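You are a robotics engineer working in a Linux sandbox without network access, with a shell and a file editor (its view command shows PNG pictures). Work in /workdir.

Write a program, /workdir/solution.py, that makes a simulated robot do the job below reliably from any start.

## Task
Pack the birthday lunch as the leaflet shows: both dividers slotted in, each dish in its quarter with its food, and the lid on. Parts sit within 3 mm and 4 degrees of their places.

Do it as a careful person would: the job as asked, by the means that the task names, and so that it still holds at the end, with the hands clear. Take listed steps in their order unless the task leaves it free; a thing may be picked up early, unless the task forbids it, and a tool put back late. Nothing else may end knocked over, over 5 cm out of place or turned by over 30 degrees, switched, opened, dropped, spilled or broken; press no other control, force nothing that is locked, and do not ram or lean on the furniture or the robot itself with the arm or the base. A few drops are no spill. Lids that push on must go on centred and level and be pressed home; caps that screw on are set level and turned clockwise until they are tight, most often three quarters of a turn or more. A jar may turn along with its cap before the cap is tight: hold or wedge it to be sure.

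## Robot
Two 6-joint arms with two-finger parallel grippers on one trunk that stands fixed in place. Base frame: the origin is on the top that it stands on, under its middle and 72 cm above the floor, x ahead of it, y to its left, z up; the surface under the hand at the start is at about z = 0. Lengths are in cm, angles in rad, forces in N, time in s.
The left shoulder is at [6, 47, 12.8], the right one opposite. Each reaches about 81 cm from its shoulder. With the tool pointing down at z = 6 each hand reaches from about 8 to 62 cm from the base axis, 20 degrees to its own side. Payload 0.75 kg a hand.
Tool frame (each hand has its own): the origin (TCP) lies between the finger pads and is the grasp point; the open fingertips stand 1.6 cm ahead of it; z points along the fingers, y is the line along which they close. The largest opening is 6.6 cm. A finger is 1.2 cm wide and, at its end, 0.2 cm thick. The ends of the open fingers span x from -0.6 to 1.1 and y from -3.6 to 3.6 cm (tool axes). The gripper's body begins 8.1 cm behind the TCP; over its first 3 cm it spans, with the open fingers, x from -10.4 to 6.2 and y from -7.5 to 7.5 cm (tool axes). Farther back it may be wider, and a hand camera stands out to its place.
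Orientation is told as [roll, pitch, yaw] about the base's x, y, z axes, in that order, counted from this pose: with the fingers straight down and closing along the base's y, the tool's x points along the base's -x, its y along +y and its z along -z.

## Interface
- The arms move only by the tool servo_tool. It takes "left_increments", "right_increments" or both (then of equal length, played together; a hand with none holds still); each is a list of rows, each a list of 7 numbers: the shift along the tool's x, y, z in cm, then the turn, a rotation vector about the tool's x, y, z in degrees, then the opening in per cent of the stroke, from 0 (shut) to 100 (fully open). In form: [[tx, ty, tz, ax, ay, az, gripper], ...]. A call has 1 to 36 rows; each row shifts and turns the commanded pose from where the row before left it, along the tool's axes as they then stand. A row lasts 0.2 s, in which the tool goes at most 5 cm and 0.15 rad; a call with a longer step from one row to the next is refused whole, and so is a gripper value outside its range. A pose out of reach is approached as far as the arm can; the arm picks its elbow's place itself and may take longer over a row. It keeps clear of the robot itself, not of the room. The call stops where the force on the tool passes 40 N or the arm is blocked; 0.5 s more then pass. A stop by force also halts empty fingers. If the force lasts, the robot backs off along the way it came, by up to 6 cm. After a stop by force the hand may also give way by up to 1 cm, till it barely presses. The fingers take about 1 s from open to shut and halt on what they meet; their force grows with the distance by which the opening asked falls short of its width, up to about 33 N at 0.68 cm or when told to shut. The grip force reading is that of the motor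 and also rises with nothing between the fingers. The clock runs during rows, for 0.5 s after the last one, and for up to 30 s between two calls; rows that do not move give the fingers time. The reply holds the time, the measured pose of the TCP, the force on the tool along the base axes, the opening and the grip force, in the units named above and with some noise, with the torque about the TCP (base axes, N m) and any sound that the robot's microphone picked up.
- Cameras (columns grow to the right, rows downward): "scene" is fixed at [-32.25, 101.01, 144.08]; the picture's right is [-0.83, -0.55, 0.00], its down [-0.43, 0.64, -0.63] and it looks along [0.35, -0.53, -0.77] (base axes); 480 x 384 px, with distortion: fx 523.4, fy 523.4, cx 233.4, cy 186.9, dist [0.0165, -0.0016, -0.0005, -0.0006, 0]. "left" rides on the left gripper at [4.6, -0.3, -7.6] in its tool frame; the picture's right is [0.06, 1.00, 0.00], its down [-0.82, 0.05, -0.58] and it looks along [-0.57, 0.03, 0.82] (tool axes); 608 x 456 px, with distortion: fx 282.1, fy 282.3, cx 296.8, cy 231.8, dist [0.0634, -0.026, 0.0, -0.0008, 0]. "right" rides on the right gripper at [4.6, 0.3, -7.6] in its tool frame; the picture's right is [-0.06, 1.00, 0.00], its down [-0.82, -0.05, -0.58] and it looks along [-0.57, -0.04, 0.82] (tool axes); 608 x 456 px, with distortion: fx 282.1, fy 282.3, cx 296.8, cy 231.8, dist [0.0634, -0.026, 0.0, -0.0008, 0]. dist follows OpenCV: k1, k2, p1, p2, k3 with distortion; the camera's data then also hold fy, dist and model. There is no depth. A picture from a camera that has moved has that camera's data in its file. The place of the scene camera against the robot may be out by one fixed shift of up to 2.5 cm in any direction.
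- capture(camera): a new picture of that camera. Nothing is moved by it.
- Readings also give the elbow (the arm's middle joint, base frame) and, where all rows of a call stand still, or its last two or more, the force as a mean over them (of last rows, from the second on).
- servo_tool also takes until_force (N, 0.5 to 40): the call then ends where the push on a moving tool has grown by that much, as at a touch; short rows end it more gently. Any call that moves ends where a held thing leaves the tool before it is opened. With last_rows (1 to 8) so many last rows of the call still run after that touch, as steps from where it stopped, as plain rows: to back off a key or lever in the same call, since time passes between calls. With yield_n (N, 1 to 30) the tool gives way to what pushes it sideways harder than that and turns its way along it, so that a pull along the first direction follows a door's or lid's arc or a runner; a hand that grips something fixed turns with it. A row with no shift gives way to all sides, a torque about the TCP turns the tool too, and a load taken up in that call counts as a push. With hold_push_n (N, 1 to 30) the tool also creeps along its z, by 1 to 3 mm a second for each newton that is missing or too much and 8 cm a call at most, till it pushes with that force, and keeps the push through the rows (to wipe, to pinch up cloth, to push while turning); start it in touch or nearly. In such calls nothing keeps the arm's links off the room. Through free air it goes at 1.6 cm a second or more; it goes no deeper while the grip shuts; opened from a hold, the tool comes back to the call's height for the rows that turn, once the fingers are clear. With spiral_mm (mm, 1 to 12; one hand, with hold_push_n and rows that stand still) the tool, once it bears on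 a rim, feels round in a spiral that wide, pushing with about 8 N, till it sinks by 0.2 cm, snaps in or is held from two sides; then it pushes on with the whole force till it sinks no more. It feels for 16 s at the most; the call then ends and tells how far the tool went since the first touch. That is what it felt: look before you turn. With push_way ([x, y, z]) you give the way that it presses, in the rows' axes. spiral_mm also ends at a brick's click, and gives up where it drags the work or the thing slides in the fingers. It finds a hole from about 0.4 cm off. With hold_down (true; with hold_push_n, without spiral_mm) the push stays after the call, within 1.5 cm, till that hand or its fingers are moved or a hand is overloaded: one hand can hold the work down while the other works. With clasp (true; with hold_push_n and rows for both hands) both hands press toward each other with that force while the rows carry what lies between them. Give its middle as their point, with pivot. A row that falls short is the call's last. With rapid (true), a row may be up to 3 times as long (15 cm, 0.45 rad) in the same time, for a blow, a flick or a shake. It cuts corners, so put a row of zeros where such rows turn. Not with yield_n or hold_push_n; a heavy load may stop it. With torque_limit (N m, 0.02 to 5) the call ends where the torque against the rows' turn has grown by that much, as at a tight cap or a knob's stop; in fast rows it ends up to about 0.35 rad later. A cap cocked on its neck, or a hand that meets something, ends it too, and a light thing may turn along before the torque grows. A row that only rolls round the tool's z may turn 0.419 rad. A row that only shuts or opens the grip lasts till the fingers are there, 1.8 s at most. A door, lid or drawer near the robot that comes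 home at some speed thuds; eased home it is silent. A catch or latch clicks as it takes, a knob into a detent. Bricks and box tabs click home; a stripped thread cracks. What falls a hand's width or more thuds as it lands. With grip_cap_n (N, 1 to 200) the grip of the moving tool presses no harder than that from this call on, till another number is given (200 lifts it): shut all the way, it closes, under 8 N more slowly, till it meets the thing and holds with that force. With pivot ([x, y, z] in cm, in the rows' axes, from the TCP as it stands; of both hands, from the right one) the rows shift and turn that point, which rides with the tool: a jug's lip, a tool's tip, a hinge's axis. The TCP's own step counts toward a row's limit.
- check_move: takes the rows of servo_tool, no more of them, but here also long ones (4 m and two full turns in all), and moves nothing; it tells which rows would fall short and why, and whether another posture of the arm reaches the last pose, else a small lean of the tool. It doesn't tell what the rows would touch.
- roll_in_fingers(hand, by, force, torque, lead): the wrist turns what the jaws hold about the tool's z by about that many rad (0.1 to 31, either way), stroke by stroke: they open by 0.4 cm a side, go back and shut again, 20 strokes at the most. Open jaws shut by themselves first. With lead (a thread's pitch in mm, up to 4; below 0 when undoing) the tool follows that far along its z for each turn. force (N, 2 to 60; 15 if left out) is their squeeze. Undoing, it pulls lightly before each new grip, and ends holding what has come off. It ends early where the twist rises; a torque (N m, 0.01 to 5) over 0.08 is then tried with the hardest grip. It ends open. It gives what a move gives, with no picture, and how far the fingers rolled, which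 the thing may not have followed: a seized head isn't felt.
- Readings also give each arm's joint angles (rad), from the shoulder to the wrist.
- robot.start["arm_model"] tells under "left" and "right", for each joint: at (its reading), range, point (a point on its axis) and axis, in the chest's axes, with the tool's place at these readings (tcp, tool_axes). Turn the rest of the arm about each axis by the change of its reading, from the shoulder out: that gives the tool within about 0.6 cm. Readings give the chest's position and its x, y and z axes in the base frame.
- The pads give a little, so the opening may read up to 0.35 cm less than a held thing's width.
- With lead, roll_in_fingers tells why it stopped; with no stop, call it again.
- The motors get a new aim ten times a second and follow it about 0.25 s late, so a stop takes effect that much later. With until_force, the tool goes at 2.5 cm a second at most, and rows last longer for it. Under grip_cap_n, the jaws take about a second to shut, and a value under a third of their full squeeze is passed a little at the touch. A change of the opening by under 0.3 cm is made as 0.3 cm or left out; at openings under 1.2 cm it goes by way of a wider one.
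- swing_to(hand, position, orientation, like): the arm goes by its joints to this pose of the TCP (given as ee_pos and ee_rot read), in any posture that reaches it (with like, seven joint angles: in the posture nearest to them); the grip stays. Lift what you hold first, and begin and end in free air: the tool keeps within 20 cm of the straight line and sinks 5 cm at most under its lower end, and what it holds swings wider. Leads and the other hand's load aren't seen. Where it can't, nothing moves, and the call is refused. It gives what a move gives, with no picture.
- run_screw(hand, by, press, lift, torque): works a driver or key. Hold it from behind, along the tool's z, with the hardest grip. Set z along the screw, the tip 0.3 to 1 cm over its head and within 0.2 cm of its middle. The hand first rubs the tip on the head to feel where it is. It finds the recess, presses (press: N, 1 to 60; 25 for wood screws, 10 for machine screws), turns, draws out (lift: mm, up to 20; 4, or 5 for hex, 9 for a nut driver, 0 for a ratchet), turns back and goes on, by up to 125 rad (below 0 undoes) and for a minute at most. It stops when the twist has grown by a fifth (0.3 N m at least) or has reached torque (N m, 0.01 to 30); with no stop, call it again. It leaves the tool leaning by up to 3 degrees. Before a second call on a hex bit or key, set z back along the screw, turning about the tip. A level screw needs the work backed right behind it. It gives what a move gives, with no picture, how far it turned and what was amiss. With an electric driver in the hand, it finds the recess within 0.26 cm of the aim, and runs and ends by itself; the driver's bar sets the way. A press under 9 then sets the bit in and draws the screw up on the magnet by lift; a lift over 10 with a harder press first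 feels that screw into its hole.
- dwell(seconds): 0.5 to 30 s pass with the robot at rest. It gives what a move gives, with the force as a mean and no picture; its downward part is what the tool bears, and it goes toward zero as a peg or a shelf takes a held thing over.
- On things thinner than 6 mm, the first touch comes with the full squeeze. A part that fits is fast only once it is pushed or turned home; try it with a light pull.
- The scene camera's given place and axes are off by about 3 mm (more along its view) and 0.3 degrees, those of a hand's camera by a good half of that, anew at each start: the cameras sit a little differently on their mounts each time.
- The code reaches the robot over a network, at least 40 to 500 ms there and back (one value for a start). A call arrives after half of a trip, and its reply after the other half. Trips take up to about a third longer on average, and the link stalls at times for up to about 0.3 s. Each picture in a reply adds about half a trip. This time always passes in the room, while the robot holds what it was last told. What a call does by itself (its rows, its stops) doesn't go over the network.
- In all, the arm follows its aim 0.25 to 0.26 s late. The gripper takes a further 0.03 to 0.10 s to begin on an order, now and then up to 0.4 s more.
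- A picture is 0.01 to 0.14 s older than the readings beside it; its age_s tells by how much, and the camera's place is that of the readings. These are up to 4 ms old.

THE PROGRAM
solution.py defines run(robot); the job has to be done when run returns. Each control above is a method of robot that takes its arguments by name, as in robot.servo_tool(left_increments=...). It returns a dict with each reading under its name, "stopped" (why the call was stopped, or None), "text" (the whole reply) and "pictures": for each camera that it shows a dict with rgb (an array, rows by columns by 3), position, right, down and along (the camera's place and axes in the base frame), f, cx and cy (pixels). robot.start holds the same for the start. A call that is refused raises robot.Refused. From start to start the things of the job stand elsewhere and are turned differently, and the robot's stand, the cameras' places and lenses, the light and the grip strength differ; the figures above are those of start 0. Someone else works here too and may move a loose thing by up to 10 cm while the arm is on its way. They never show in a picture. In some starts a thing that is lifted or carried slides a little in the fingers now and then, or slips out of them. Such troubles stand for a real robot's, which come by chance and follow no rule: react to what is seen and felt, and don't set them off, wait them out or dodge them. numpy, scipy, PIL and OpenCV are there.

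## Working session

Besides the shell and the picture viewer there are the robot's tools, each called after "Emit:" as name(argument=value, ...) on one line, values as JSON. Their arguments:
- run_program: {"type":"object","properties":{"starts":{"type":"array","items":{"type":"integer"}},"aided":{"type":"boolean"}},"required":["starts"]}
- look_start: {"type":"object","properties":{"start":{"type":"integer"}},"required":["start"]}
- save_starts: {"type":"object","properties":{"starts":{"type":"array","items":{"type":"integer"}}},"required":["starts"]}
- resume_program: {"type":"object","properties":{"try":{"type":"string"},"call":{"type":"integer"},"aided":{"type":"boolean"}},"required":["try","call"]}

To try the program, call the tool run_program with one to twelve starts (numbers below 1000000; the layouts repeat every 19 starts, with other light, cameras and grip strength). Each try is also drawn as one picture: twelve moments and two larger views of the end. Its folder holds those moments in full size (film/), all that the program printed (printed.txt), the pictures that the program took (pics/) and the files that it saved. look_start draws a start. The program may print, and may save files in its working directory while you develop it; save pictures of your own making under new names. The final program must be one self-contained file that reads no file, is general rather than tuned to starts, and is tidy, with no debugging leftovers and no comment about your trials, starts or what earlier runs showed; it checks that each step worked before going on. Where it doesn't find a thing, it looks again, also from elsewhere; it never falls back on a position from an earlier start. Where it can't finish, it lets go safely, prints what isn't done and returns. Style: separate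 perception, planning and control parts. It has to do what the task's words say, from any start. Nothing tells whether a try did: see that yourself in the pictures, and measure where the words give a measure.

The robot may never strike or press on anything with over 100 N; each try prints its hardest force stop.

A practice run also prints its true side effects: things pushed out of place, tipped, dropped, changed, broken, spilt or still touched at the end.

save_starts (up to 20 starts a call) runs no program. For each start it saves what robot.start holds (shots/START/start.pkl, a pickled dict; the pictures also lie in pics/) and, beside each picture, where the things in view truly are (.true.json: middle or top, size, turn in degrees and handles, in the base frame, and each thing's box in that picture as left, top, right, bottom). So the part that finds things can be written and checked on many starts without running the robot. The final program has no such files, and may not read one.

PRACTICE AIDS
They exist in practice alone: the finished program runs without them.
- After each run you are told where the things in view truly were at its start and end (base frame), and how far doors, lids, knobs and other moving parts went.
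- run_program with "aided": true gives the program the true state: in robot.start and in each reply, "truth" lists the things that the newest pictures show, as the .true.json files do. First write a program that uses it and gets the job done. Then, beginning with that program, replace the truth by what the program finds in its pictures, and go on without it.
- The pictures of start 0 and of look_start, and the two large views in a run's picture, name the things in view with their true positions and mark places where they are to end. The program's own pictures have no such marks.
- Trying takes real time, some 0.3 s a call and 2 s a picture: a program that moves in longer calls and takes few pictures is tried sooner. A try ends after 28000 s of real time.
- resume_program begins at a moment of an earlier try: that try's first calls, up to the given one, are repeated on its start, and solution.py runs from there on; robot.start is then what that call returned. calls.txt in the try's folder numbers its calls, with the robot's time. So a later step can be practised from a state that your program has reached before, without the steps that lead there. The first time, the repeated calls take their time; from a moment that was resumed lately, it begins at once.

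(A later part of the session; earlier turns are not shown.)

```bash
cd /workdir && cat src/a_head.py src/b_job.py && cat dev.py
```

```text
"""Packs the birthday lunch as its leaflet shows.

The parts of this file, in order: geometry, the job, perception, planning, control.
Lengths are in cm and angles in rad; a pose is a 4 x 4 matrix in the base frame.
"""
import itertools
from contextlib import suppress
from dataclasses import dataclass, field, replace
from functools import cache, partial

import cv2
import numpy as np
from scipy.linalg import block_diag
from scipy.ndimage import gaussian_filter1d, map_coordinates, maximum_filter1d, uniform_filter1d
from scipy.spatial.transform import Rotation

DEG = np.pi / 180
UP = np.array([0.0, 0.0, 1.0])


class Trouble(Exception):
    """A step did not go as planned."""


# =====================================================================================
# Geometry
# =====================================================================================

def turn(vector):
    """Rotation matrix of a rotation vector."""
    return cv2.Rodrigues(np.asarray(vector, float))[0]


def turn_vector(matrix):
    return Rotation.from_matrix(matrix).as_rotvec()


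def pose(position=(0, 0, 0), rotation=None):
    out = np.eye(4)
    out[:3, 3] = position
    if rotation is not None:
        out[:3, :3] = rotation
    return out


def flat_pose(x, y, z, yaw=0.0):
    return pose((x, y, z), turn(yaw * UP))


def inverse(a):
    return pose(-a[:3, :3].T @ a[:3, 3], a[:3, :3].T)


def apply(a, points):
    return np.asarray(points) @ a[:3, :3].T + a[:3, 3]


def shifted(a, shift):
    return pose(a[:3, 3] + shift, a[:3, :3])


def raised(a, height):
    return shifted(a, height * UP)


def nudged(a, step):
    """Pose a, shifted by step[:3] and turned about its own origin by step[3:]."""
    return pose(a[:3, 3] + step[:3], turn(step[3:]) @ a[:3, :3])


def step_between(a, b):
    """The step that nudges pose a into pose b."""
    return np.r_[b[:3, 3] - a[:3, 3], turn_vector(b[:3, :3] @ a[:3, :3].T)]


def yaw_of(a):
    return np.arctan2(a[1, 0], a[0, 0])


def tilt_of(a):
    return np.arccos(np.clip(a[2, 2], -1, 1))


def wrap(angle, period=2 * np.pi):
    return (angle + period / 2) % period - period / 2


def length(vector):
    return np.linalg.norm(vector, axis=-1)


def unit(vector):
    return vector / np.maximum(length(vector), 1e-9)[..., None]


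def heading(angle):
    return np.array([np.cos(angle), np.sin(angle), 0.0])


FINGERS_DOWN = np.diag([-1.0, 1.0, -1.0])


def hand_axes(yaw, pitch=0.0):
    """Tool axes: fingers down, pitched about the closing line, then yawed."""
    return turn(yaw * UP) @ turn((0, pitch, 0)) @ FINGERS_DOWN


# =====================================================================================
# The job: what the things look like, how they can be held, and where the leaflet puts them
# =====================================================================================

CASE_OUTER = (12.0, 9.8)
CASE_INNER = (11.42, 9.22)
CASE_HEIGHT = 5.5
CASE_FLOOR = 0.6
BOARD_HEIGHT = 0.8
LIGHT_SQUEEZE = 4.0
FULL_SQUEEZE = 200.0

# Ranges of hue (degrees), saturation and brightness (against the picture's bright parts),
# and how softly the range of saturation ends.
PAINTS = {
    "red": ((-14, 17), (0.52, 2), (0.12, 9), 0.1),
    "pink": ((-45, 13), (0.11, 0.54), (0.3, 9), 0.1),
    "salmon": ((10, 28), (0.33, 2), (0.3, 9), 0.1),
    "orange": ((22, 38), (0.6, 2), (0.25, 9), 0.1),
    "yellow": ((36, 66), (0.48, 2), (0.3, 9), 0.1),
    "skin": ((55, 115), (0.14, 0.62), (0.12, 0.6), 0.1),
    "jade": ((97, 170), (0.1, 0.45), (0.2, 9), 0.1),
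    "greenish": ((58, 200), (0.02, 0.6), (0.12, 9), 0.1),
    "blue": ((190, 260), (0.14, 2), (0.15, 9), 0.1),
    "white": ((-99, 399), (-1, 0.19), (0.45, 9), 0.22),
    "black": ((-99, 399), (-1, 2), (-1, 0.33), 0.1),
}
LIT = ("lit",)   # of any colour, but a narrow band that is lighter than what lies beside it


def loft(centres, levels, steps=24):
    """A convex body. At each level (z, radius) its outline keeps that radius round the centres."""
    ring = np.array([heading(angle)[:2] for angle in np.arange(steps) * 2 * np.pi / steps])
    points = []
    for z, radius in levels:
        cloud = (np.array(centres)[:, None] + radius * ring).reshape(-1, 2)
        outline = cloud[cv2.convexHull(cloud.astype(np.float32), returnPoints=False)[:, 0]]
        points.append(np.c_[outline, np.full(len(outline), z)])
    return np.vstack(points)


def corners(x, y):
    return [(x, y), (-x, y), (-x, -y), (x, -y)]


def block(xs, half_width, zs):
    return np.array(list(itertools.product(xs, (-half_width, half_width), zs)), float)


@dataclass
class Patch:
    """A part of a thing that shows in some paints, as a union of convex pieces."""
    paints: tuple
    pieces: list
    on_top: bool = False


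@dataclass
class Solid:
    """A prism with rounded corners that the hand must not touch; with a wall, it is hollow."""
    half: tuple
    top: float
    radius: float = 0.0
    wall: float = 0.0
    yaw: float = 0.0

    @property
    def box(self):
        return block((-self.half[0], self.half[0]), self.half[1], (0, self.top))

    @property
    def filled(self):
        return replace(self, wall=0.0)

    def distance(self, points):
        points = points @ turn(self.yaw * UP) if self.yaw else points
        x, y = (np.abs(points[..., k]) - self.half[k] + self.radius for k in (0, 1))
        aside = box_distance(x, y) - self.radius
        if self.wall:
            aside = np.abs(aside + self.wall / 2) - self.wall / 2
        return box_distance(aside, np.abs(points[..., 2] - self.top / 2) - self.top / 2)


def box_distance(a, b):
    return np.hypot(np.maximum(a, 0), np.maximum(b, 0)) + np.minimum(np.maximum(a, b), 0)


@dataclass
class Grip:
    """Where the pads go (in the thing's frame), the heading of their closing line, and how far
    the hand leans along that line."""
    point: tuple
    closing: float
    width: float
    cost: float = 0.0
    lean: float = 0.0


@dataclass(eq=False)
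class Kind:
    name: str
    patches: list
    solids: list
    grips: list
    period: float              # the turn after which its outline repeats; 0 for a round thing
    seat: str = "plain"        # how it goes in: plain, slot or plug
    squeeze: float = FULL_SQUEEZE
    marks: np.ndarray = None   # points on the lines of its top, which tell its front from its back
    mark_shade: float = 0.0    # +1 for light lines, -1 for dark ones
    in_case: "Kind" = None     # how it looks in the red case, if that differs

    @property
    def height(self):
        return max(solid.top for solid in self.solids)

    @property
    def middle(self):
        return np.array([0, 0, self.height / 2])

    @property
    def radius(self):
        return max(length(np.subtract(solid.half, solid.radius)) + solid.radius for solid in self.solids)

    @property
    def is_food(self):
        return self.squeeze < FULL_SQUEEZE

    @property
    def hangs_by_wall(self):
        """Whether it is held by one sloping wall, so that it hangs askew."""
        return bool(self.grips[0].lean)

    @property
    def box(self):
        return self.solids[0].box

    @property
    def repeat(self):
        """The turn after which it looks the same."""
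        return self.period if self.marks is None else 2 * np.pi

    @property
    def like_turns(self):
        return np.arange(0, 2 * np.pi - 0.01, self.repeat or 15 * DEG)

    def heading_at(self, place):
        """Which way a long thing runs; None for the others."""
        return yaw_of(place) if self.radius > 5 else None


def food_grips(faces, heights):
    """Grips across some pairs of faces (heading, width); the first of the heights is the best."""
    return [Grip((0, 0, z), closing * DEG, width, 0.5 * rank)
            for closing, width in faces for rank, z in enumerate(heights)]


def divider(name, half, bridge, offsets):
    pieces = [block((side * 0.4, side * half), 0.245, (0, 3.97)) for side in (1, -1)]
    pieces.append(block((-half, half), 0.245, bridge))
    grips = [Grip((side * x, 0, z), 90 * DEG, 0.5, 0.3 * x + 2 * (z - 1.5)) for x in offsets for side in (1, -1) for z in (1.5, 2.5)]
    top = Patch(LIT, [block((side * 0.48, side * half), 0.235, (4.0,)) for side in (1, -1)])
    kind = Kind(name, [Patch(("red",), pieces)], [Solid((half, 0.25), 4.0)], grips, np.pi, "slot")
    return replace(kind, in_case=replace(kind, patches=[top]))


def oblong_dish(name, paint, paint_in_case):
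    rim = loft(corners(4.01, 2.13), [(2.0, 0.78)])
    solids = [Solid((4.8, 2.9), 2.0, 0.6, 0.3), Solid((4.8, 2.9), 0.4, 0.6)]
    grips = [Grip((0, side * 2.75, 1.7), 90 * DEG, 0.3, 0.0, -side * 4 * DEG) for side in (1, -1)]
    kind = Kind(name, [Patch((paint,), [rim])], solids, grips, np.pi)
    return replace(kind, in_case=replace(kind, patches=[Patch((paint_in_case,), [rim])]))


def round_dish(name, paint):
    rim = loft([(0, 0)], [(2.8, 2.985)], 48)
    solids = [Solid((2.95, 2.95), 2.8, 2.95, 0.3), Solid((2.6, 2.6), 0.4, 2.6)]
    grips = [Grip((0, 0, 2.2), closing * DEG, 5.75) for closing in range(0, 180, 15)]
    return Kind(name, [Patch((paint,), [rim])], solids, grips, 0.0)


def salmon():
    centres = [(2.71, 0.74), (-2.22, 1.02), (-2.71, -0.74), (2.22, -1.02)]
    body = loft(centres, [(0, 0.2), (0.1, 0.44), (0.34, 0.54), (1.81, 0.54), (1.94, 0.48), (2, 0.35)])
    chevron = np.vstack([np.linspace((0, 1.05, 2), (0.42, 0, 2), 6), np.linspace((0.42, 0, 2), (0.22, -1.05, 2), 6)])
    marks = np.vstack([chevron + (0.69 * k - 2.7, 0, 0) for k in range(8)])
    return Kind("salmon", [Patch(("salmon",), [body])], [Solid((3.2, 1.42), 2.0, 0.5, yaw=-3.2 * DEG)],
                food_grips([(86.8, 2.85)], (1.3, 1.55)), np.pi, "plain", LIGHT_SQUEEZE, marks, 1.0)


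def omelette():
    body = loft(corners(0.41, 0.91), [(0, 0.76), (0.28, 1.0), (2.26, 1.0), (2.4, 0.93)])
    spiral = np.array([(1.2 - 0.00158 * angle) * heading(angle * DEG) * (1, 1.36, 0) + 2.4 * UP
                       for angle in range(0, 560, 8)])
    return Kind("omelette", [Patch(("yellow",), [body])], [Solid((1.41, 1.91), 2.4, 0.9)],
                food_grips([(0, 2.82), (90, 3.82)], (1.5, 1.9)), np.pi, "plain", LIGHT_SQUEEZE, spiral, -1.0)


def pumpkin():
    centres = corners(0.675, 0.675)
    skin = np.vstack([loft(centres, [(2.2, 0.84), (2.72, 0.77)]), loft([(0, 0)], [(2.9, 0.6)], 8)])
    body = np.vstack([loft(centres, [(0, 0.46), (0.5, 0.84)]), skin])
    patches = [Patch(("orange", "skin"), [body]), Patch(("skin",), [skin])]
    return Kind("pumpkin", patches, [Solid((1.51, 1.51), 2.9, 0.8)],
                food_grips([(0, 3.02), (90, 3.02)], (1.7, 2.1)), np.pi / 2, "plain", LIGHT_SQUEEZE)


def rice():
    lobes = [[0.97 * heading(k * 72 * DEG)[:2]] for k in range(5)]
    top = [loft(lobe, [(3.2, 1.0)]) for lobe in lobes] + [loft([(0, 0)], [(3.2, 1.0)], 8)]
    body = [loft(lobe, [(0, 0.7), (0.34, 1.03), (3.07, 1.03), (3.22, 0.93)]) for lobe in lobes]
    plum = loft([(0, 0)], [(3.2, 0.55), (3.38, 0.45), (3.5, 0.2)], 12)
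    patches = [Patch(("white",), top, True), Patch(("red",), [plum], True),
               Patch((), body + [loft([(0, 0)], [(0, 1.0), (3.2, 1.0)], 8)])]
    return Kind("rice", patches, [Solid((1.95, 1.95), 3.2, 1.95)],
                food_grips([(18 + 36 * k, 3.7) for k in range(5)], (2.4, 2.7)), 72 * DEG, "plain", LIGHT_SQUEEZE)


def lid():
    plate = block((-11.96, 11.96), 9.77, (0.62, 1.2))
    with_case = block((-11.96, 11.96), 9.77, (0.6 - CASE_HEIGHT, 1.2))
    handle = Patch(("red",), [loft(corners(3.77, 0.59), [(1.3, 0.2), (2.8, 0.2), (3.0, 0.03)], 12)])
    solids = [Solid(CASE_OUTER, 1.2), Solid((4.0, 0.8), 3.0)]
    kind = Kind("lid", [Patch(("black",), [plate]), handle], solids, [Grip((0, 0, 2.05), 90 * DEG, 1.6)], np.pi, "plug")
    return replace(kind, in_case=replace(kind, patches=[Patch(("black",), [with_case]), handle]))


CASE = Kind("case", [Patch(("red",), [block((-CASE_INNER[0], CASE_INNER[0]), CASE_INNER[1], (CASE_HEIGHT,))])],
            [Solid(CASE_OUTER, CASE_HEIGHT, 0, 0.58), Solid(CASE_OUTER, CASE_FLOOR)], [], np.pi)


@dataclass(eq=False)
class Thing:
    kind: Kind
    goal: np.ndarray            # its pose in the case's frame, by the leaflet
    dish: "Thing" = None        # what it stands on
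    place: np.ndarray = None    # where it was last seen
    trust: float = 0.0          # how well that was borne out, 0 to 1
    packed: np.ndarray = None   # its pose in the case's frame, once it is in
    origin: np.ndarray = None   # where it lay before it was brought to the case
    last: np.ndarray = None     # where it was before it was lost from sight
    carries: int = 0            # how often it has been carried to its goal
    tries: int = 0              # how often the work on it has gone wrong
    not_at: list = field(default_factory=list)   # points where a closer look did not find it

    @property
    def name(self):
        return self.kind.name


def leaflet_steps():
    """The things in the leaflet's order. The case's x runs to the reader's right, its y away."""
    def in_quarter(kind, right, back):
        return Thing(kind, flat_pose(5.82 * right, 4.72 * back, CASE_FLOOR))

    def on(dish, kind, x=0.0):
        return Thing(kind, shifted(dish.goal, (x, 0, dish.kind.solids[1].top)), dish)

    long = Thing(divider("long divider", 11.33, (0, 2.0), (1.5,)), flat_pose(0, 0, CASE_FLOOR))
    short = Thing(divider("short divider", 9.12, (2.05, 3.97), (2.2, 3.2)), flat_pose(0, 0, CASE_FLOOR, 90 * DEG))
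    pink = in_quarter(round_dish("pink dish", "pink"), -1, -1)
    white = in_quarter(round_dish("white dish", "white"), 1, 1)
    green = in_quarter(oblong_dish("green dish", "jade", "greenish"), 1, -1)
    blue = in_quarter(oblong_dish("blue dish", "blue", "blue"), -1, 1)
    slice_kind = omelette()
    return [long, short, pink, white, green, blue,
            on(green, slice_kind, 2.0), on(green, slice_kind, -2.0), on(blue, salmon()),
            on(pink, rice()), on(white, pumpkin()), Thing(lid(), flat_pose(0, 0, CASE_HEIGHT - 0.6))]




# ---------------- development wrapper
import pickle,time,traceback
np.set_printoptions(precision=2,suppress=True,linewidth=200)
NAMES={'long divider':'long divider','short divider':'short divider','blue dish':'blue oblong dish','green dish':'green oblong dish','white dish':'white round dish','pink dish':'pink round dish','salmon':'grilled salmon piece','omelette':'omelette slice','pumpkin':'simmered pumpkin piece','rice':'moulded rice','lid':'lacquer lid'}
LOG=[]; EV=open('events.txt','w')
class Proxy:
    def __init__(s,robot): s.r=robot; s.start=robot.start; s.Refused=robot.Refused; s.n=0; s.f=open('texts.txt','w'); s.truth=None; s.t=0
    def __getattr__(s,name):
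        def call(**k):
            out=getattr(s.r,name)(**k); s.n+=1; s.t=out.get('time',s.t)
            if out.get('truth'): s.truth=out['truth']
            lines=[l for l in out['text'].split('\n') if not l.startswith(('left_','right_','chest','time'))]
            h='left' if 'left_increments' in k or k.get('hand')=='left' or k.get('camera')=='left' else 'right'
            s.f.write(f"{s.n} {name} {h} t={out.get('time')} pos={out.get(h+'_ee_pos')} F={out.get(h+'_ft_force')} w={out.get(h+'_grip_width')} ff={out.get(h+'_finger_force')} | {' '.join(lines)[:400]}\n"); s.f.flush()
            return out
        return call
def ev(*a): print(PX.n,*a,file=EV,flush=True)
def ps(T): return 'None' if T is None else f"({T[0,3]:.2f} {T[1,3]:.2f} {T[2,3]:.2f} y{yaw_of(T)/DEG:.1f} t{tilt_of(T)/DEG:.1f})"
def tru(thing,near):
    c=[t for t in PX.truth or [] if t['name']==NAMES[thing.name]]
    if not c or near is None: return ''
    t=min(c,key=lambda t:length(np.array(t['centre'])-near[:3,3])); return f"true({t['centre'][0]} {t['centre'][1]} {t['foot_top_z'][0]} y{t['yaw']} t{t['tilt']})"
def wrapm(cls,name,after):
    f=getattr(cls,name)
    def g(self,*a,**k):
        r=f(self,*a,**k); after(self,r,*a,**k); return r
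    setattr(cls,name,g)
def _look(self,v):
    LOG.append(dict(n=PX.n,hand=v.hand,q=v.q,f=v.focal,c=v.centre,dist=v.dist,width=v.width,view=v,truth=PX.truth,case=PK.world.case.copy(),load=PK.load and PK.load.thing.name,held=PK.load and PK.load.held,
      things=[(t.name,t.place,t.packed,t.trust) for t in PK.world.things]))
    if len(LOG)>14: _strip(LOG[-15])
def _strip(l):
    v=l.pop('view',None)
    if v is not None: l.update(tool=v.tool.copy(),mount=v.mount.copy())
wrapm(Arm,'look',_look)
wrapm(World,'register',lambda s,r,v:ev('  rim',r,ps(s.case)) if not r or VERBOSE else None)
wrapm(World,'locate',lambda s,r,t,vs:ev('locate',t.name,vs[0].hand[0],r and f"{r.score:.2f}/{r.seen:.2f} {ps(r.place)} {tru(t,r.place)}"))
wrapm(World,'locate_seated',lambda s,r,t,vs:ev('seated',t.name,vs[0].hand[0],r and f"{r.score:.2f}/{r.seen:.2f} {ps(r.place)} {tru(t,r.place)}"))
wrapm(Packer,'press_home',lambda s,r,p,v:ev('  pressed',ps(s.arm.tool@s.load.resting),s.arm.force,s.arm.reading['stopped']))
_cf=World.confirm
def _confirm(s,t,v,d):
    a=s.place(t); r=_cf(s,t,v,d); ev('  confirm',f'{r.score:.2f}/{r.seen:.2f}',(step_between(a,t.place)*[1,1,1,57.3,57.3,57.3])[[0,1,2,5]])
World.confirm=_confirm
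_st=Packer.steady
def _steady(s,p,**k):
    n=PX.n; r=_st(s,p,**k)
    if not r or k.get('tries',10)>=10: ev('  steady',r,PX.n-n,step_between(p,s.arm.tool@s.load.resting)*[1,1,1,57.3,57.3,57.3])
Packer.steady=_steady
wrapm(Packer,'is_home',lambda s,r,t,lim:t.packed is not None and ev('  home',r,s.world.miss(t)*[1,1,57.3,57.3],ps(t.packed)))
wrapm(Packer,'take',lambda s,r,t,l:ev('  took',l.hand[0],'goal' if l.to_goal else 'relay',f"cost {l.cost:.1f} pitch {np.degrees(np.arccos(min(1,-l.hold[2,2]))):.0f} w {s.arm.width}"))
_sih=seen_in_hand
def seen_in_hand(kind,view,held,*a,**k):
    r=_sih(kind,view,held,*a,**k); h,sc=r; m=pose(kind.middle); ev('  inhand','SLID' if sc else 'firm',step_between(held@m,h@m)*[1,1,1,57.3,57.3,57.3],tru(PK.load.thing,view.tool@h),ps(view.tool@h) if PX.truth else ''); return r
_print=print
def print(*a,**k):
    _print(*a,**k)
    if 'file' not in k: ev('!!',*a)
wrapm(Packer,'let_go',lambda s,r:ev('  leads',s.arm.hand[0],*np.round((s.arm.leads-Arm.LEADS)*1e3).astype(int)))
VERBOSE=False
def main(pk):
    try: pk.work(); _print('packed')
    except Trouble as e: print('STOPPED',e)
    finally: pk.finish()
def run(robot):
    global PX,PK
    PX=Proxy(robot); PK=Packer(PX)
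    try: main(PK)
    except Exception: _print(traceback.format_exc()[-900:]); ev(traceback.format_exc())
    finally:
        for l in LOG: _strip(l)
        pickle.dump(LOG,open('log.pkl','wb')); _print('calls',PX.n,'t',PX.t)
```

```bash
cd /workdir && cat src/h_pack.py
```

```text
MOST_TRIES = 16
# How far a thing may be from its goal (sideways, in height, in its turn and in its tilt), by the
# way in which it goes in. A divider's slots and the case's rim do not let a thing down that is off.
ALLOWED = {"plain": np.array([0.27, 0.3, 3.6 * DEG, 4 * DEG]),
           "slot": np.array([0.6, 1.1, 2 * DEG, 4 * DEG]),
           "plug": np.array([1.2, 0.28, 4 * DEG, 2 * DEG])}
AIMED_FOR = {"plain": np.array([0.16, 0.3, 2.2 * DEG, 4 * DEG]),
             "slot": ALLOWED["slot"],
             "plug": np.array([1.2, 0.28, 4 * DEG, 1 * DEG])}


@dataclass
class Load:
    """What the working hand holds."""
    thing: Thing
    leg: Leg
    held: np.ndarray     # its pose in the tool frame
    width: float         # the opening at which the fingers met it

    @property
    def points(self):
        return apply(self.held, self.thing.kind.box)

    @property
    def resting(self):
        """Its pose in the tool frame once it stands on something and no longer droops."""
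        closing = self.held[:3, :3] @ self.leg.hold[:3, 1]
        return pose(PAD, turn((-np.arctan2(closing[2], closing[1]), 0, 0))) @ pose(-PAD) @ self.held


class Packer:
    """Does the job, thing by thing."""

    def __init__(self, robot):
        chest = np.array(robot.start["chest position"])
        calibration = Calibration({hand: Kinematics(robot.start["arm_model"][hand], chest) for hand in SIDES})
        self.world = World(calibration)
        self.planner = Planner(self.world)
        self.arms = {hand: Arm(robot, hand, calibration) for hand in SIDES}
        self.arm = self.arms["right"]
        self.load, self.case_in_doubt = None, False

    # ---- getting about

    def use(self, hand):
        """Makes one arm the working one, and parks the other."""
        if hand != self.arm.hand:
            self.travel(self.planner.parking(self.arm.hand))
            self.arm = self.arms[hand]

    def load_points(self):
        return [self.load.points] if self.load else []

    def rise(self):
        above = self.planner.aloft(self.arm.tool, self.load_points())
        if above[2, 3] > self.arm.tool[2, 3] + 0.3:
            self.arm.move(above, 1.5 if self.load else 2.5)
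        if not self.arm.in_step and not self.load:
            self.arm.synchronise()

    def travel(self, target):
        """Takes the hand over everything to a pose, or to above it if it is low."""
        self.rise()
        load = self.load_points()
        self.arm.follow(self.planner.crossing(self.arm.hand, self.arm.q, self.planner.aloft(target, load), load), 1)

    # ---- looking

    def pictures(self, hand, point, distance, sights=ONE_SIGHT, yaw=None, along=None):
        """Pictures of a point, from a hand if it can see it, else from the other."""
        def plan(arm):
            facing = yaw_of(arm.tool @ pose(rotation=FINGERS_DOWN)) if yaw is None else yaw
            tools, cost = self.planner.viewpoints(arm.hand, arm.camera, point, distance, sights, facing, along)
            return cost + 4 * (arm.hand != hand), arm.hand, tools

        cost, hand, tools = min(map(plan, self.arms.values()), key=lambda option: option[0])
        if not np.isfinite(cost):
            raise Trouble("no hand can look at a place")
        self.use(hand)
        self.arm.open()
        views = []
        for tool in tools:
            self.travel(tool)
            views.append(self.arm.look())
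        return views

    def get_bearings(self):
        """Looks over the table, and measures each arm's errors against the case."""
        views = []
        for hand, side in SIDES.items():
            own = [self.pictures(hand, np.array([x, y * side, 2]), 33, yaw=0)[0] for x, y in LOOKOUTS[:3]]
            self.arm.mount = measure_mount(own)
            for view in own:
                view.remount(self.arm.mount)
            views += own
        self.world.find_case(views)
        for hand in reversed(SIDES):
            self.gauge(hand, ((-20, 21), (-75, 20), (20, 16)))
        for view in views:
            view.tool = self.world.calibration.tool(view.hand, view.q)
            self.world.take_in(view)
        self.world.note_stands()

    def gauge(self, hand, standpoints):
        """Measures an arm against the case's rim from some standpoints (yaw, distance)."""
        for attempt in range(3):
            results = [self.world.register(self.pictures(hand, apply(self.world.case, CASE_HEIGHT * UP), distance,
                                                         yaw=(yaw + 25 * attempt) * DEG * SIDES[hand])[0])
                       for yaw, distance in standpoints]
            if 2 * sum(results) > len(results):
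                return
            self.world.find_case([self.pictures(hand, np.array([27, y, 2]), 36, yaw=0)[0] for y in (12, -12)])
        raise Trouble("the case was not found")

    def search(self, thing):
        """Looks over the table for a thing, nearest first to where it was last seen."""
        targets = [(np.array([x, y * side, 2]), None) for x, y in LOOKOUTS for side in SIDES.values()]
        if thing.last is not None:
            targets.append((apply(thing.last, thing.kind.middle), thing.kind.heading_at(thing.last)))
            targets.sort(key=lambda target: length(target[0] - thing.last[:3, 3]))
        for point, along in targets:
            with suppress(Trouble):
                views = self.pictures("left" if point[1] > 0 else "right", point, 28,
                                      yaw=0.8 * np.sin(2 * thing.tries), along=along)
                self.world.take_in(views[0], thing)
                sighting = self.world.locate(thing, views)
                if sighting:
                    return self.world.claim(thing, sighting.place, sighting.score)
        thing.not_at.clear()
        raise Trouble(f"the {thing.name} was not found")

    def examine(self, thing, hand):
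        """Finds out just how a thing lies."""
        kind, place = thing.kind, self.world.place(thing)
        middle = apply(place, kind.middle)
        views = self.pictures(hand, middle, max(15, 11 + kind.radius), STEREO_SIGHTS,
                              2.4 * thing.tries if thing.tries else None, kind.heading_at(place))
        seated = thing.packed is not None and kind.seat != "plain"
        rim_in_sight = thing.packed is not None and kind.seat != "plug"
        if rim_in_sight and not any([self.world.register(view) for view in views]):
            self.gauge(self.arm.hand, ((0, 21),))
            raise Trouble("the case's rim did not show")
        sighting = seated and self.world.locate_seated(thing, views) or self.world.locate(thing, views)
        if sighting is None:
            thing.not_at += [middle] * (thing.tries > 2)
            if thing.packed is None or thing.tries > 1:
                self.world.note(thing, None, 0.0)
            raise Trouble(f"the {thing.name} is not where it was seen")
        self.world.claim(thing, sighting.place, sighting.score)
        self.world.take_in(views[0], thing)
        if length(apply(sighting.place, kind.middle) - middle) > 3:
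            raise Trouble(f"the {thing.name} lies elsewhere than it was seen")

    def look_at_load(self):
        """Measures how the load sits in the hand. Returns the picture, with the load left out."""
        view, load = self.arm.look(), self.load
        load.held, slid = seen_in_hand(load.thing.kind, view, load.held)
        if slid and load.leg.to_goal and load.thing.kind.seat != "plain":
            raise Trouble(f"the {load.thing.name} has slid in the fingers")
        view.hide(apply(view.tool, load.points))
        return view

    # ---- taking and letting go

    def take(self, thing, leg):
        arm, opening = self.arm, self.planner.opening(thing, self.world.place(thing), leg)

        def over_it():
            place = self.world.place(thing)
            tool = place @ leg.hold
            way_out = unit(UP - tool[2, 1] * tool[:3, 1])
            return shifted(tool, way_out * (np.max((apply(place, thing.kind.box) - apply(tool, PAD)) @ way_out) + 1.1))

        self.travel(over_it())
        view = arm.look()
        if thing.packed is not None and thing.kind.seat != "plug":
            self.world.register(view)
        self.world.confirm(thing, view, 0.6)
        arm.grip(opening)
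        arm.move(self.planner.aloft(over_it()))
        arm.move(over_it(), 2.0)
        arm.settle(over_it(), 0.12, 0.25, tries=5)
        self.world.confirm(thing, arm.look(), 0.08)
        place = self.world.place(thing)
        arm.move(place @ leg.hold, 0.6)
        arm.settle(place @ leg.hold, 0.12, 0.15, tries=4)
        before = arm.tool
        arm.grip(0, thing.kind.squeeze)
        if abs(arm.width - leg.width + 0.1) > min(0.45, 0.25 + 0.1 * leg.width) or arm.width < 0.4 * leg.width:
            trouble = Trouble(f"the fingers closed on {arm.width} cm instead of the {thing.name}")
            arm.grip(opening)
            raise trouble
        at_touch = min(before, arm.tool, key=lambda tool: tool[2, 3])
        self.load = Load(thing, leg, gripped(inverse(at_touch) @ place, leg.hold), arm.width)
        self.world.note(thing, None, 0.0)
        self.rise()

    def let_go(self):
        """Opens the fingers and takes them away. If a dish is in their way, they open a little higher up."""
        thing, leg, place = self.load.thing, self.load.leg, self.arm.tool @ self.load.resting
        opening = self.planner.opening(thing, place, replace(leg, hold=inverse(self.load.resting)))
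        self.arm.grip(opening)
        for _ in range(3):
            if thing.kind.is_food and self.arm.width < opening - 0.12:
                self.arm.grip(0)
                self.arm.move(raised(self.arm.tool, 0.35), 0.5)
                self.arm.grip(opening)
        self.load = None
        self.world.note(thing, place, FOUND)
        self.rise()

    # ---- putting down

    def tool_for(self, place):
        return place @ inverse(self.load.resting)

    def bring(self, place, speed=1.0, **options):
        """Moves the load in a straight line to a pose."""
        return self.arm.move(self.tool_for(place), speed, **options)

    def steady(self, place, **tolerances):
        return self.arm.settle(self.tool_for(place), **tolerances)

    def lower(self, place, speed):
        """Lowers the load onto something. A dish that hangs askew is held lightly, so that it can come level."""
        self.bring(place, speed, **({"grip_cap_n": LIGHT_SQUEEZE} if self.load.thing.kind.hangs_by_wall else {}))

    def press_home(self, place, speed):
        """Lowers the load to a pose till it bears on something, and checks that it got there."""
        if not self.bring(raised(place, -1.0), speed, until_force=12):
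            raise Trouble(f"the {self.load.thing.name} met nothing to bear on")
        if (self.arm.tool @ self.load.resting)[2, 3] > place[2, 3] + 0.45:
            raise Trouble(f"the {self.load.thing.name} did not go all the way down")

    def deliver(self):
        """Takes the load to the end of its leg and lets it go."""
        leg, seat = self.load.leg, self.load.thing.kind.seat
        view = self.look_at_load()
        if not leg.to_goal:
            self.set_aside(leg.end)
        elif seat == "plug":
            self.plug_in(leg.end)
        else:
            self.sight_rim(view)
            self.travel(self.tool_for(self.world.case @ leg.end))
            self.slot_in(leg.end) if seat == "slot" else self.set_in(leg.end)
        self.let_go()

    def sight_rim(self, view):
        """Measures the loaded hand against the case's rim, near the load's goal."""
        for rise in (0, 4, 8):
            over = self.planner.aloft(self.tool_for(self.world.case @ self.load.leg.end), self.load_points())
            self.travel(self.planner.rim_standpoint(view, over, rise))
            if self.world.register(self.look_at_load()):
                return
        self.case_in_doubt = True
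        raise Trouble("the case's rim did not show")

    def set_aside(self, place):
        self.travel(self.tool_for(place))
        self.bring(raised(place, 2.2), 1.5)
        self.steady(raised(place, 2.2), aside=0.12, height=0.2, tries=5)
        if self.load.thing.kind.seat == "plain":
            self.lower(raised(place, 0.05), 0.5)
        else:
            self.bring(raised(place, -1.0), 0.4, until_force=12)

    def set_in(self, goal):
        def over(height):
            return raised(self.world.case @ goal, height)

        self.arm.settle(self.planner.aloft(self.tool_for(over(0)), self.load_points()), 0.15, 0.4, tries=3)
        self.bring(over(2.2), 1.5)
        self.world.register(self.look_at_load())
        self.lower(over(0.15), 0.6)
        self.steady(over(0.15), tries=15)

    def slot_in(self, goal):
        """Dips one end of a divider into the case, slides that to the wall, levels it, and lowers it
        with a slight sway, so that both ends find their slots."""
        half, end = self.load.thing.kind.solids[0].half[0], np.sign(self.load.held[0, 0])
        corner = np.array([end * half, 0, 0])

        def dipped(rise, outward, height, aside=0.0):
            tipped = pose(corner + (end * outward, aside, height - CASE_FLOOR), turn((0, end * rise / (2 * half), 0)))
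            return self.world.case @ goal @ tipped @ pose(-corner)

        self.bring(dipped(1.4, -0.45, 6.1))
        self.steady(dipped(1.4, -0.45, 6.1), aside=0.15, height=0.2, tries=4)
        if not self.world.register(self.look_at_load()):
            self.case_in_doubt = True
            raise Trouble("the case's rim did not show")
        self.bring(dipped(1.4, -0.45, 5.05), 0.5)
        self.steady(dipped(1.4, -0.45, 5.05), aside=0.08, spin=0.4 * DEG, tilt=0.7 * DEG)
        self.world.calibration.loosen_case(0.2, 0.015)
        for step in ((1.4, 0.2, 5.05), (0, 0.2, 5.05)):
            self.bring(dipped(*step), 0.15)
        self.arm.trace([self.tool_for(dipped(0, 0.05, 5.05 - share, 0.25 * np.sin(6 * np.pi * share)))
                        for share in np.linspace(0, 1, 25)])
        self.press_home(self.world.case @ goal, 0.4)

    def plug_in(self, goal):
        """Lowers the lid in small circles, so that its skirt finds the case's mouth."""
        place = self.world.case @ goal
        self.travel(self.tool_for(place))
        self.look_at_load()
        self.bring(raised(place, 1.2))
        self.steady(raised(place, 1.2), aside=0.1, spin=0.4 * DEG, tilt=0.7 * DEG)
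        self.case_in_doubt = True
        self.arm.trace([self.tool_for(shifted(place, 0.3 * np.sin(np.pi * share) ** 0.5 * heading(6 * np.pi * share)
                                              + 0.8 * (1 - share) * UP)) for share in np.linspace(0, 1, 30)])
        self.press_home(place, 0.2)

    # ---- the job

    def is_home(self, thing, limits):
        return np.all(self.world.miss(thing) < limits[thing.kind.seat])

    def pack(self, thing, limits):
        """Works on a thing till it is seen to be at its goal."""
        for _ in range(MOST_TRIES):
            try:
                self.recover()
                if thing.place is None:
                    self.search(thing)
                self.examine(thing, self.hand_for(thing))
                if self.is_home(thing, limits if thing.carries < 3 else ALLOWED):
                    return
                self.carry(thing)
            except Trouble as trouble:
                print(f"{thing.name}: {trouble}")
                thing.tries += 1
        raise Trouble(f"the {thing.name} could not be put in its place")

    def hand_for(self, thing):
        with suppress(Trouble):
            if thing.packed is None:
                return self.planner.next_leg(thing, self.arm.hand).hand
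        return self.arm.hand

    def carry(self, thing):
        leg = self.planner.next_leg(thing, self.arm.hand, 0.7 * thing.tries)
        if leg.hand != self.arm.hand:
            self.examine(thing, leg.hand)
            leg = self.planner.next_leg(thing, self.arm.hand, 0.7 * thing.tries)
            self.use(leg.hand)
        if thing.packed is None:
            thing.origin = thing.place
        if thing.kind.seat == "plug" and thing.packed is not None:
            leg = self.planner.refuge(thing, leg) if thing.carries % 2 == 0 else leg
        elif thing.kind.seat == "plug":
            self.gauge(leg.hand, ((-80, 21), (-100, 18)))
            self.use(leg.hand)
        self.take(thing, leg)
        thing.carries += leg.to_goal
        self.deliver()

    def recover(self):
        """Frees the hand after a trouble, and finds the case again if it may have moved."""
        if self.load:
            thing = self.load.thing
            self.arm.grip(0, thing.kind.squeeze)
            if self.arm.width < max(self.load.width - 0.8, 0.4 * self.load.width):
                fallen = levelled(thing.kind, self.arm.tool @ self.load.held)
                thing.last, self.load = raised(fallen, LYING_LEVEL - fallen[2, 3]), None
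                print(f"The {thing.name} slipped out of the fingers.")
            else:
                self.load.leg = self.planner.refuge(thing, self.load.leg)
                self.rise()
                self.deliver()
        self.rise()
        if self.case_in_doubt and self.world.things[-1].packed is None:
            self.gauge(self.arm.hand, ((0, 21),))
            self.case_in_doubt = False

    def work(self):
        """Packs the things in the leaflet's order, and looks them all over before the lid goes on."""
        *contents, cover = self.world.things
        self.get_bearings()
        for thing in contents:
            self.pack(thing, AIMED_FOR)
        for _ in range(4):
            carries = [thing.carries for thing in contents]
            for thing in contents[2:]:
                self.pack(thing, ALLOWED)
            if carries == [thing.carries for thing in contents]:
                break
        self.pack(cover, AIMED_FOR)

    def finish(self):
        """Lets go of what is held, and takes the hand clear."""
        with suppress(Trouble):
            self.recover()
        with suppress(Trouble):
            if self.load:
                self.arm.move(raised(self.arm.tool, -self.arm.tool[2, 3]), 0.5, until_force=6)
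                self.let_go()
            self.travel(self.planner.parking(self.arm.hand))


def gripped(held, hold):
    """A thing's pose in the tool frame once the closing fingers have centred and squared it."""
    squared = Rotation.align_vectors([(0, 1, 0)], [held[:3, :3] @ hold[:3, 1]])[0].as_matrix()
    held = pose(PAD, squared) @ pose(-PAD) @ held
    return shifted(held, (0, -apply(held @ hold, PAD)[1], 0))


def run(robot):
    packer = Packer(robot)
    try:
        packer.work()
        print("The lunch is packed.")
    except Trouble as trouble:
        left = [thing.name for thing in packer.world.things if not packer.is_home(thing, ALLOWED)]
        print(f"Stopped, since {trouble}. Not done: {', '.join(left)}.")
    finally:
        packer.finish()
```

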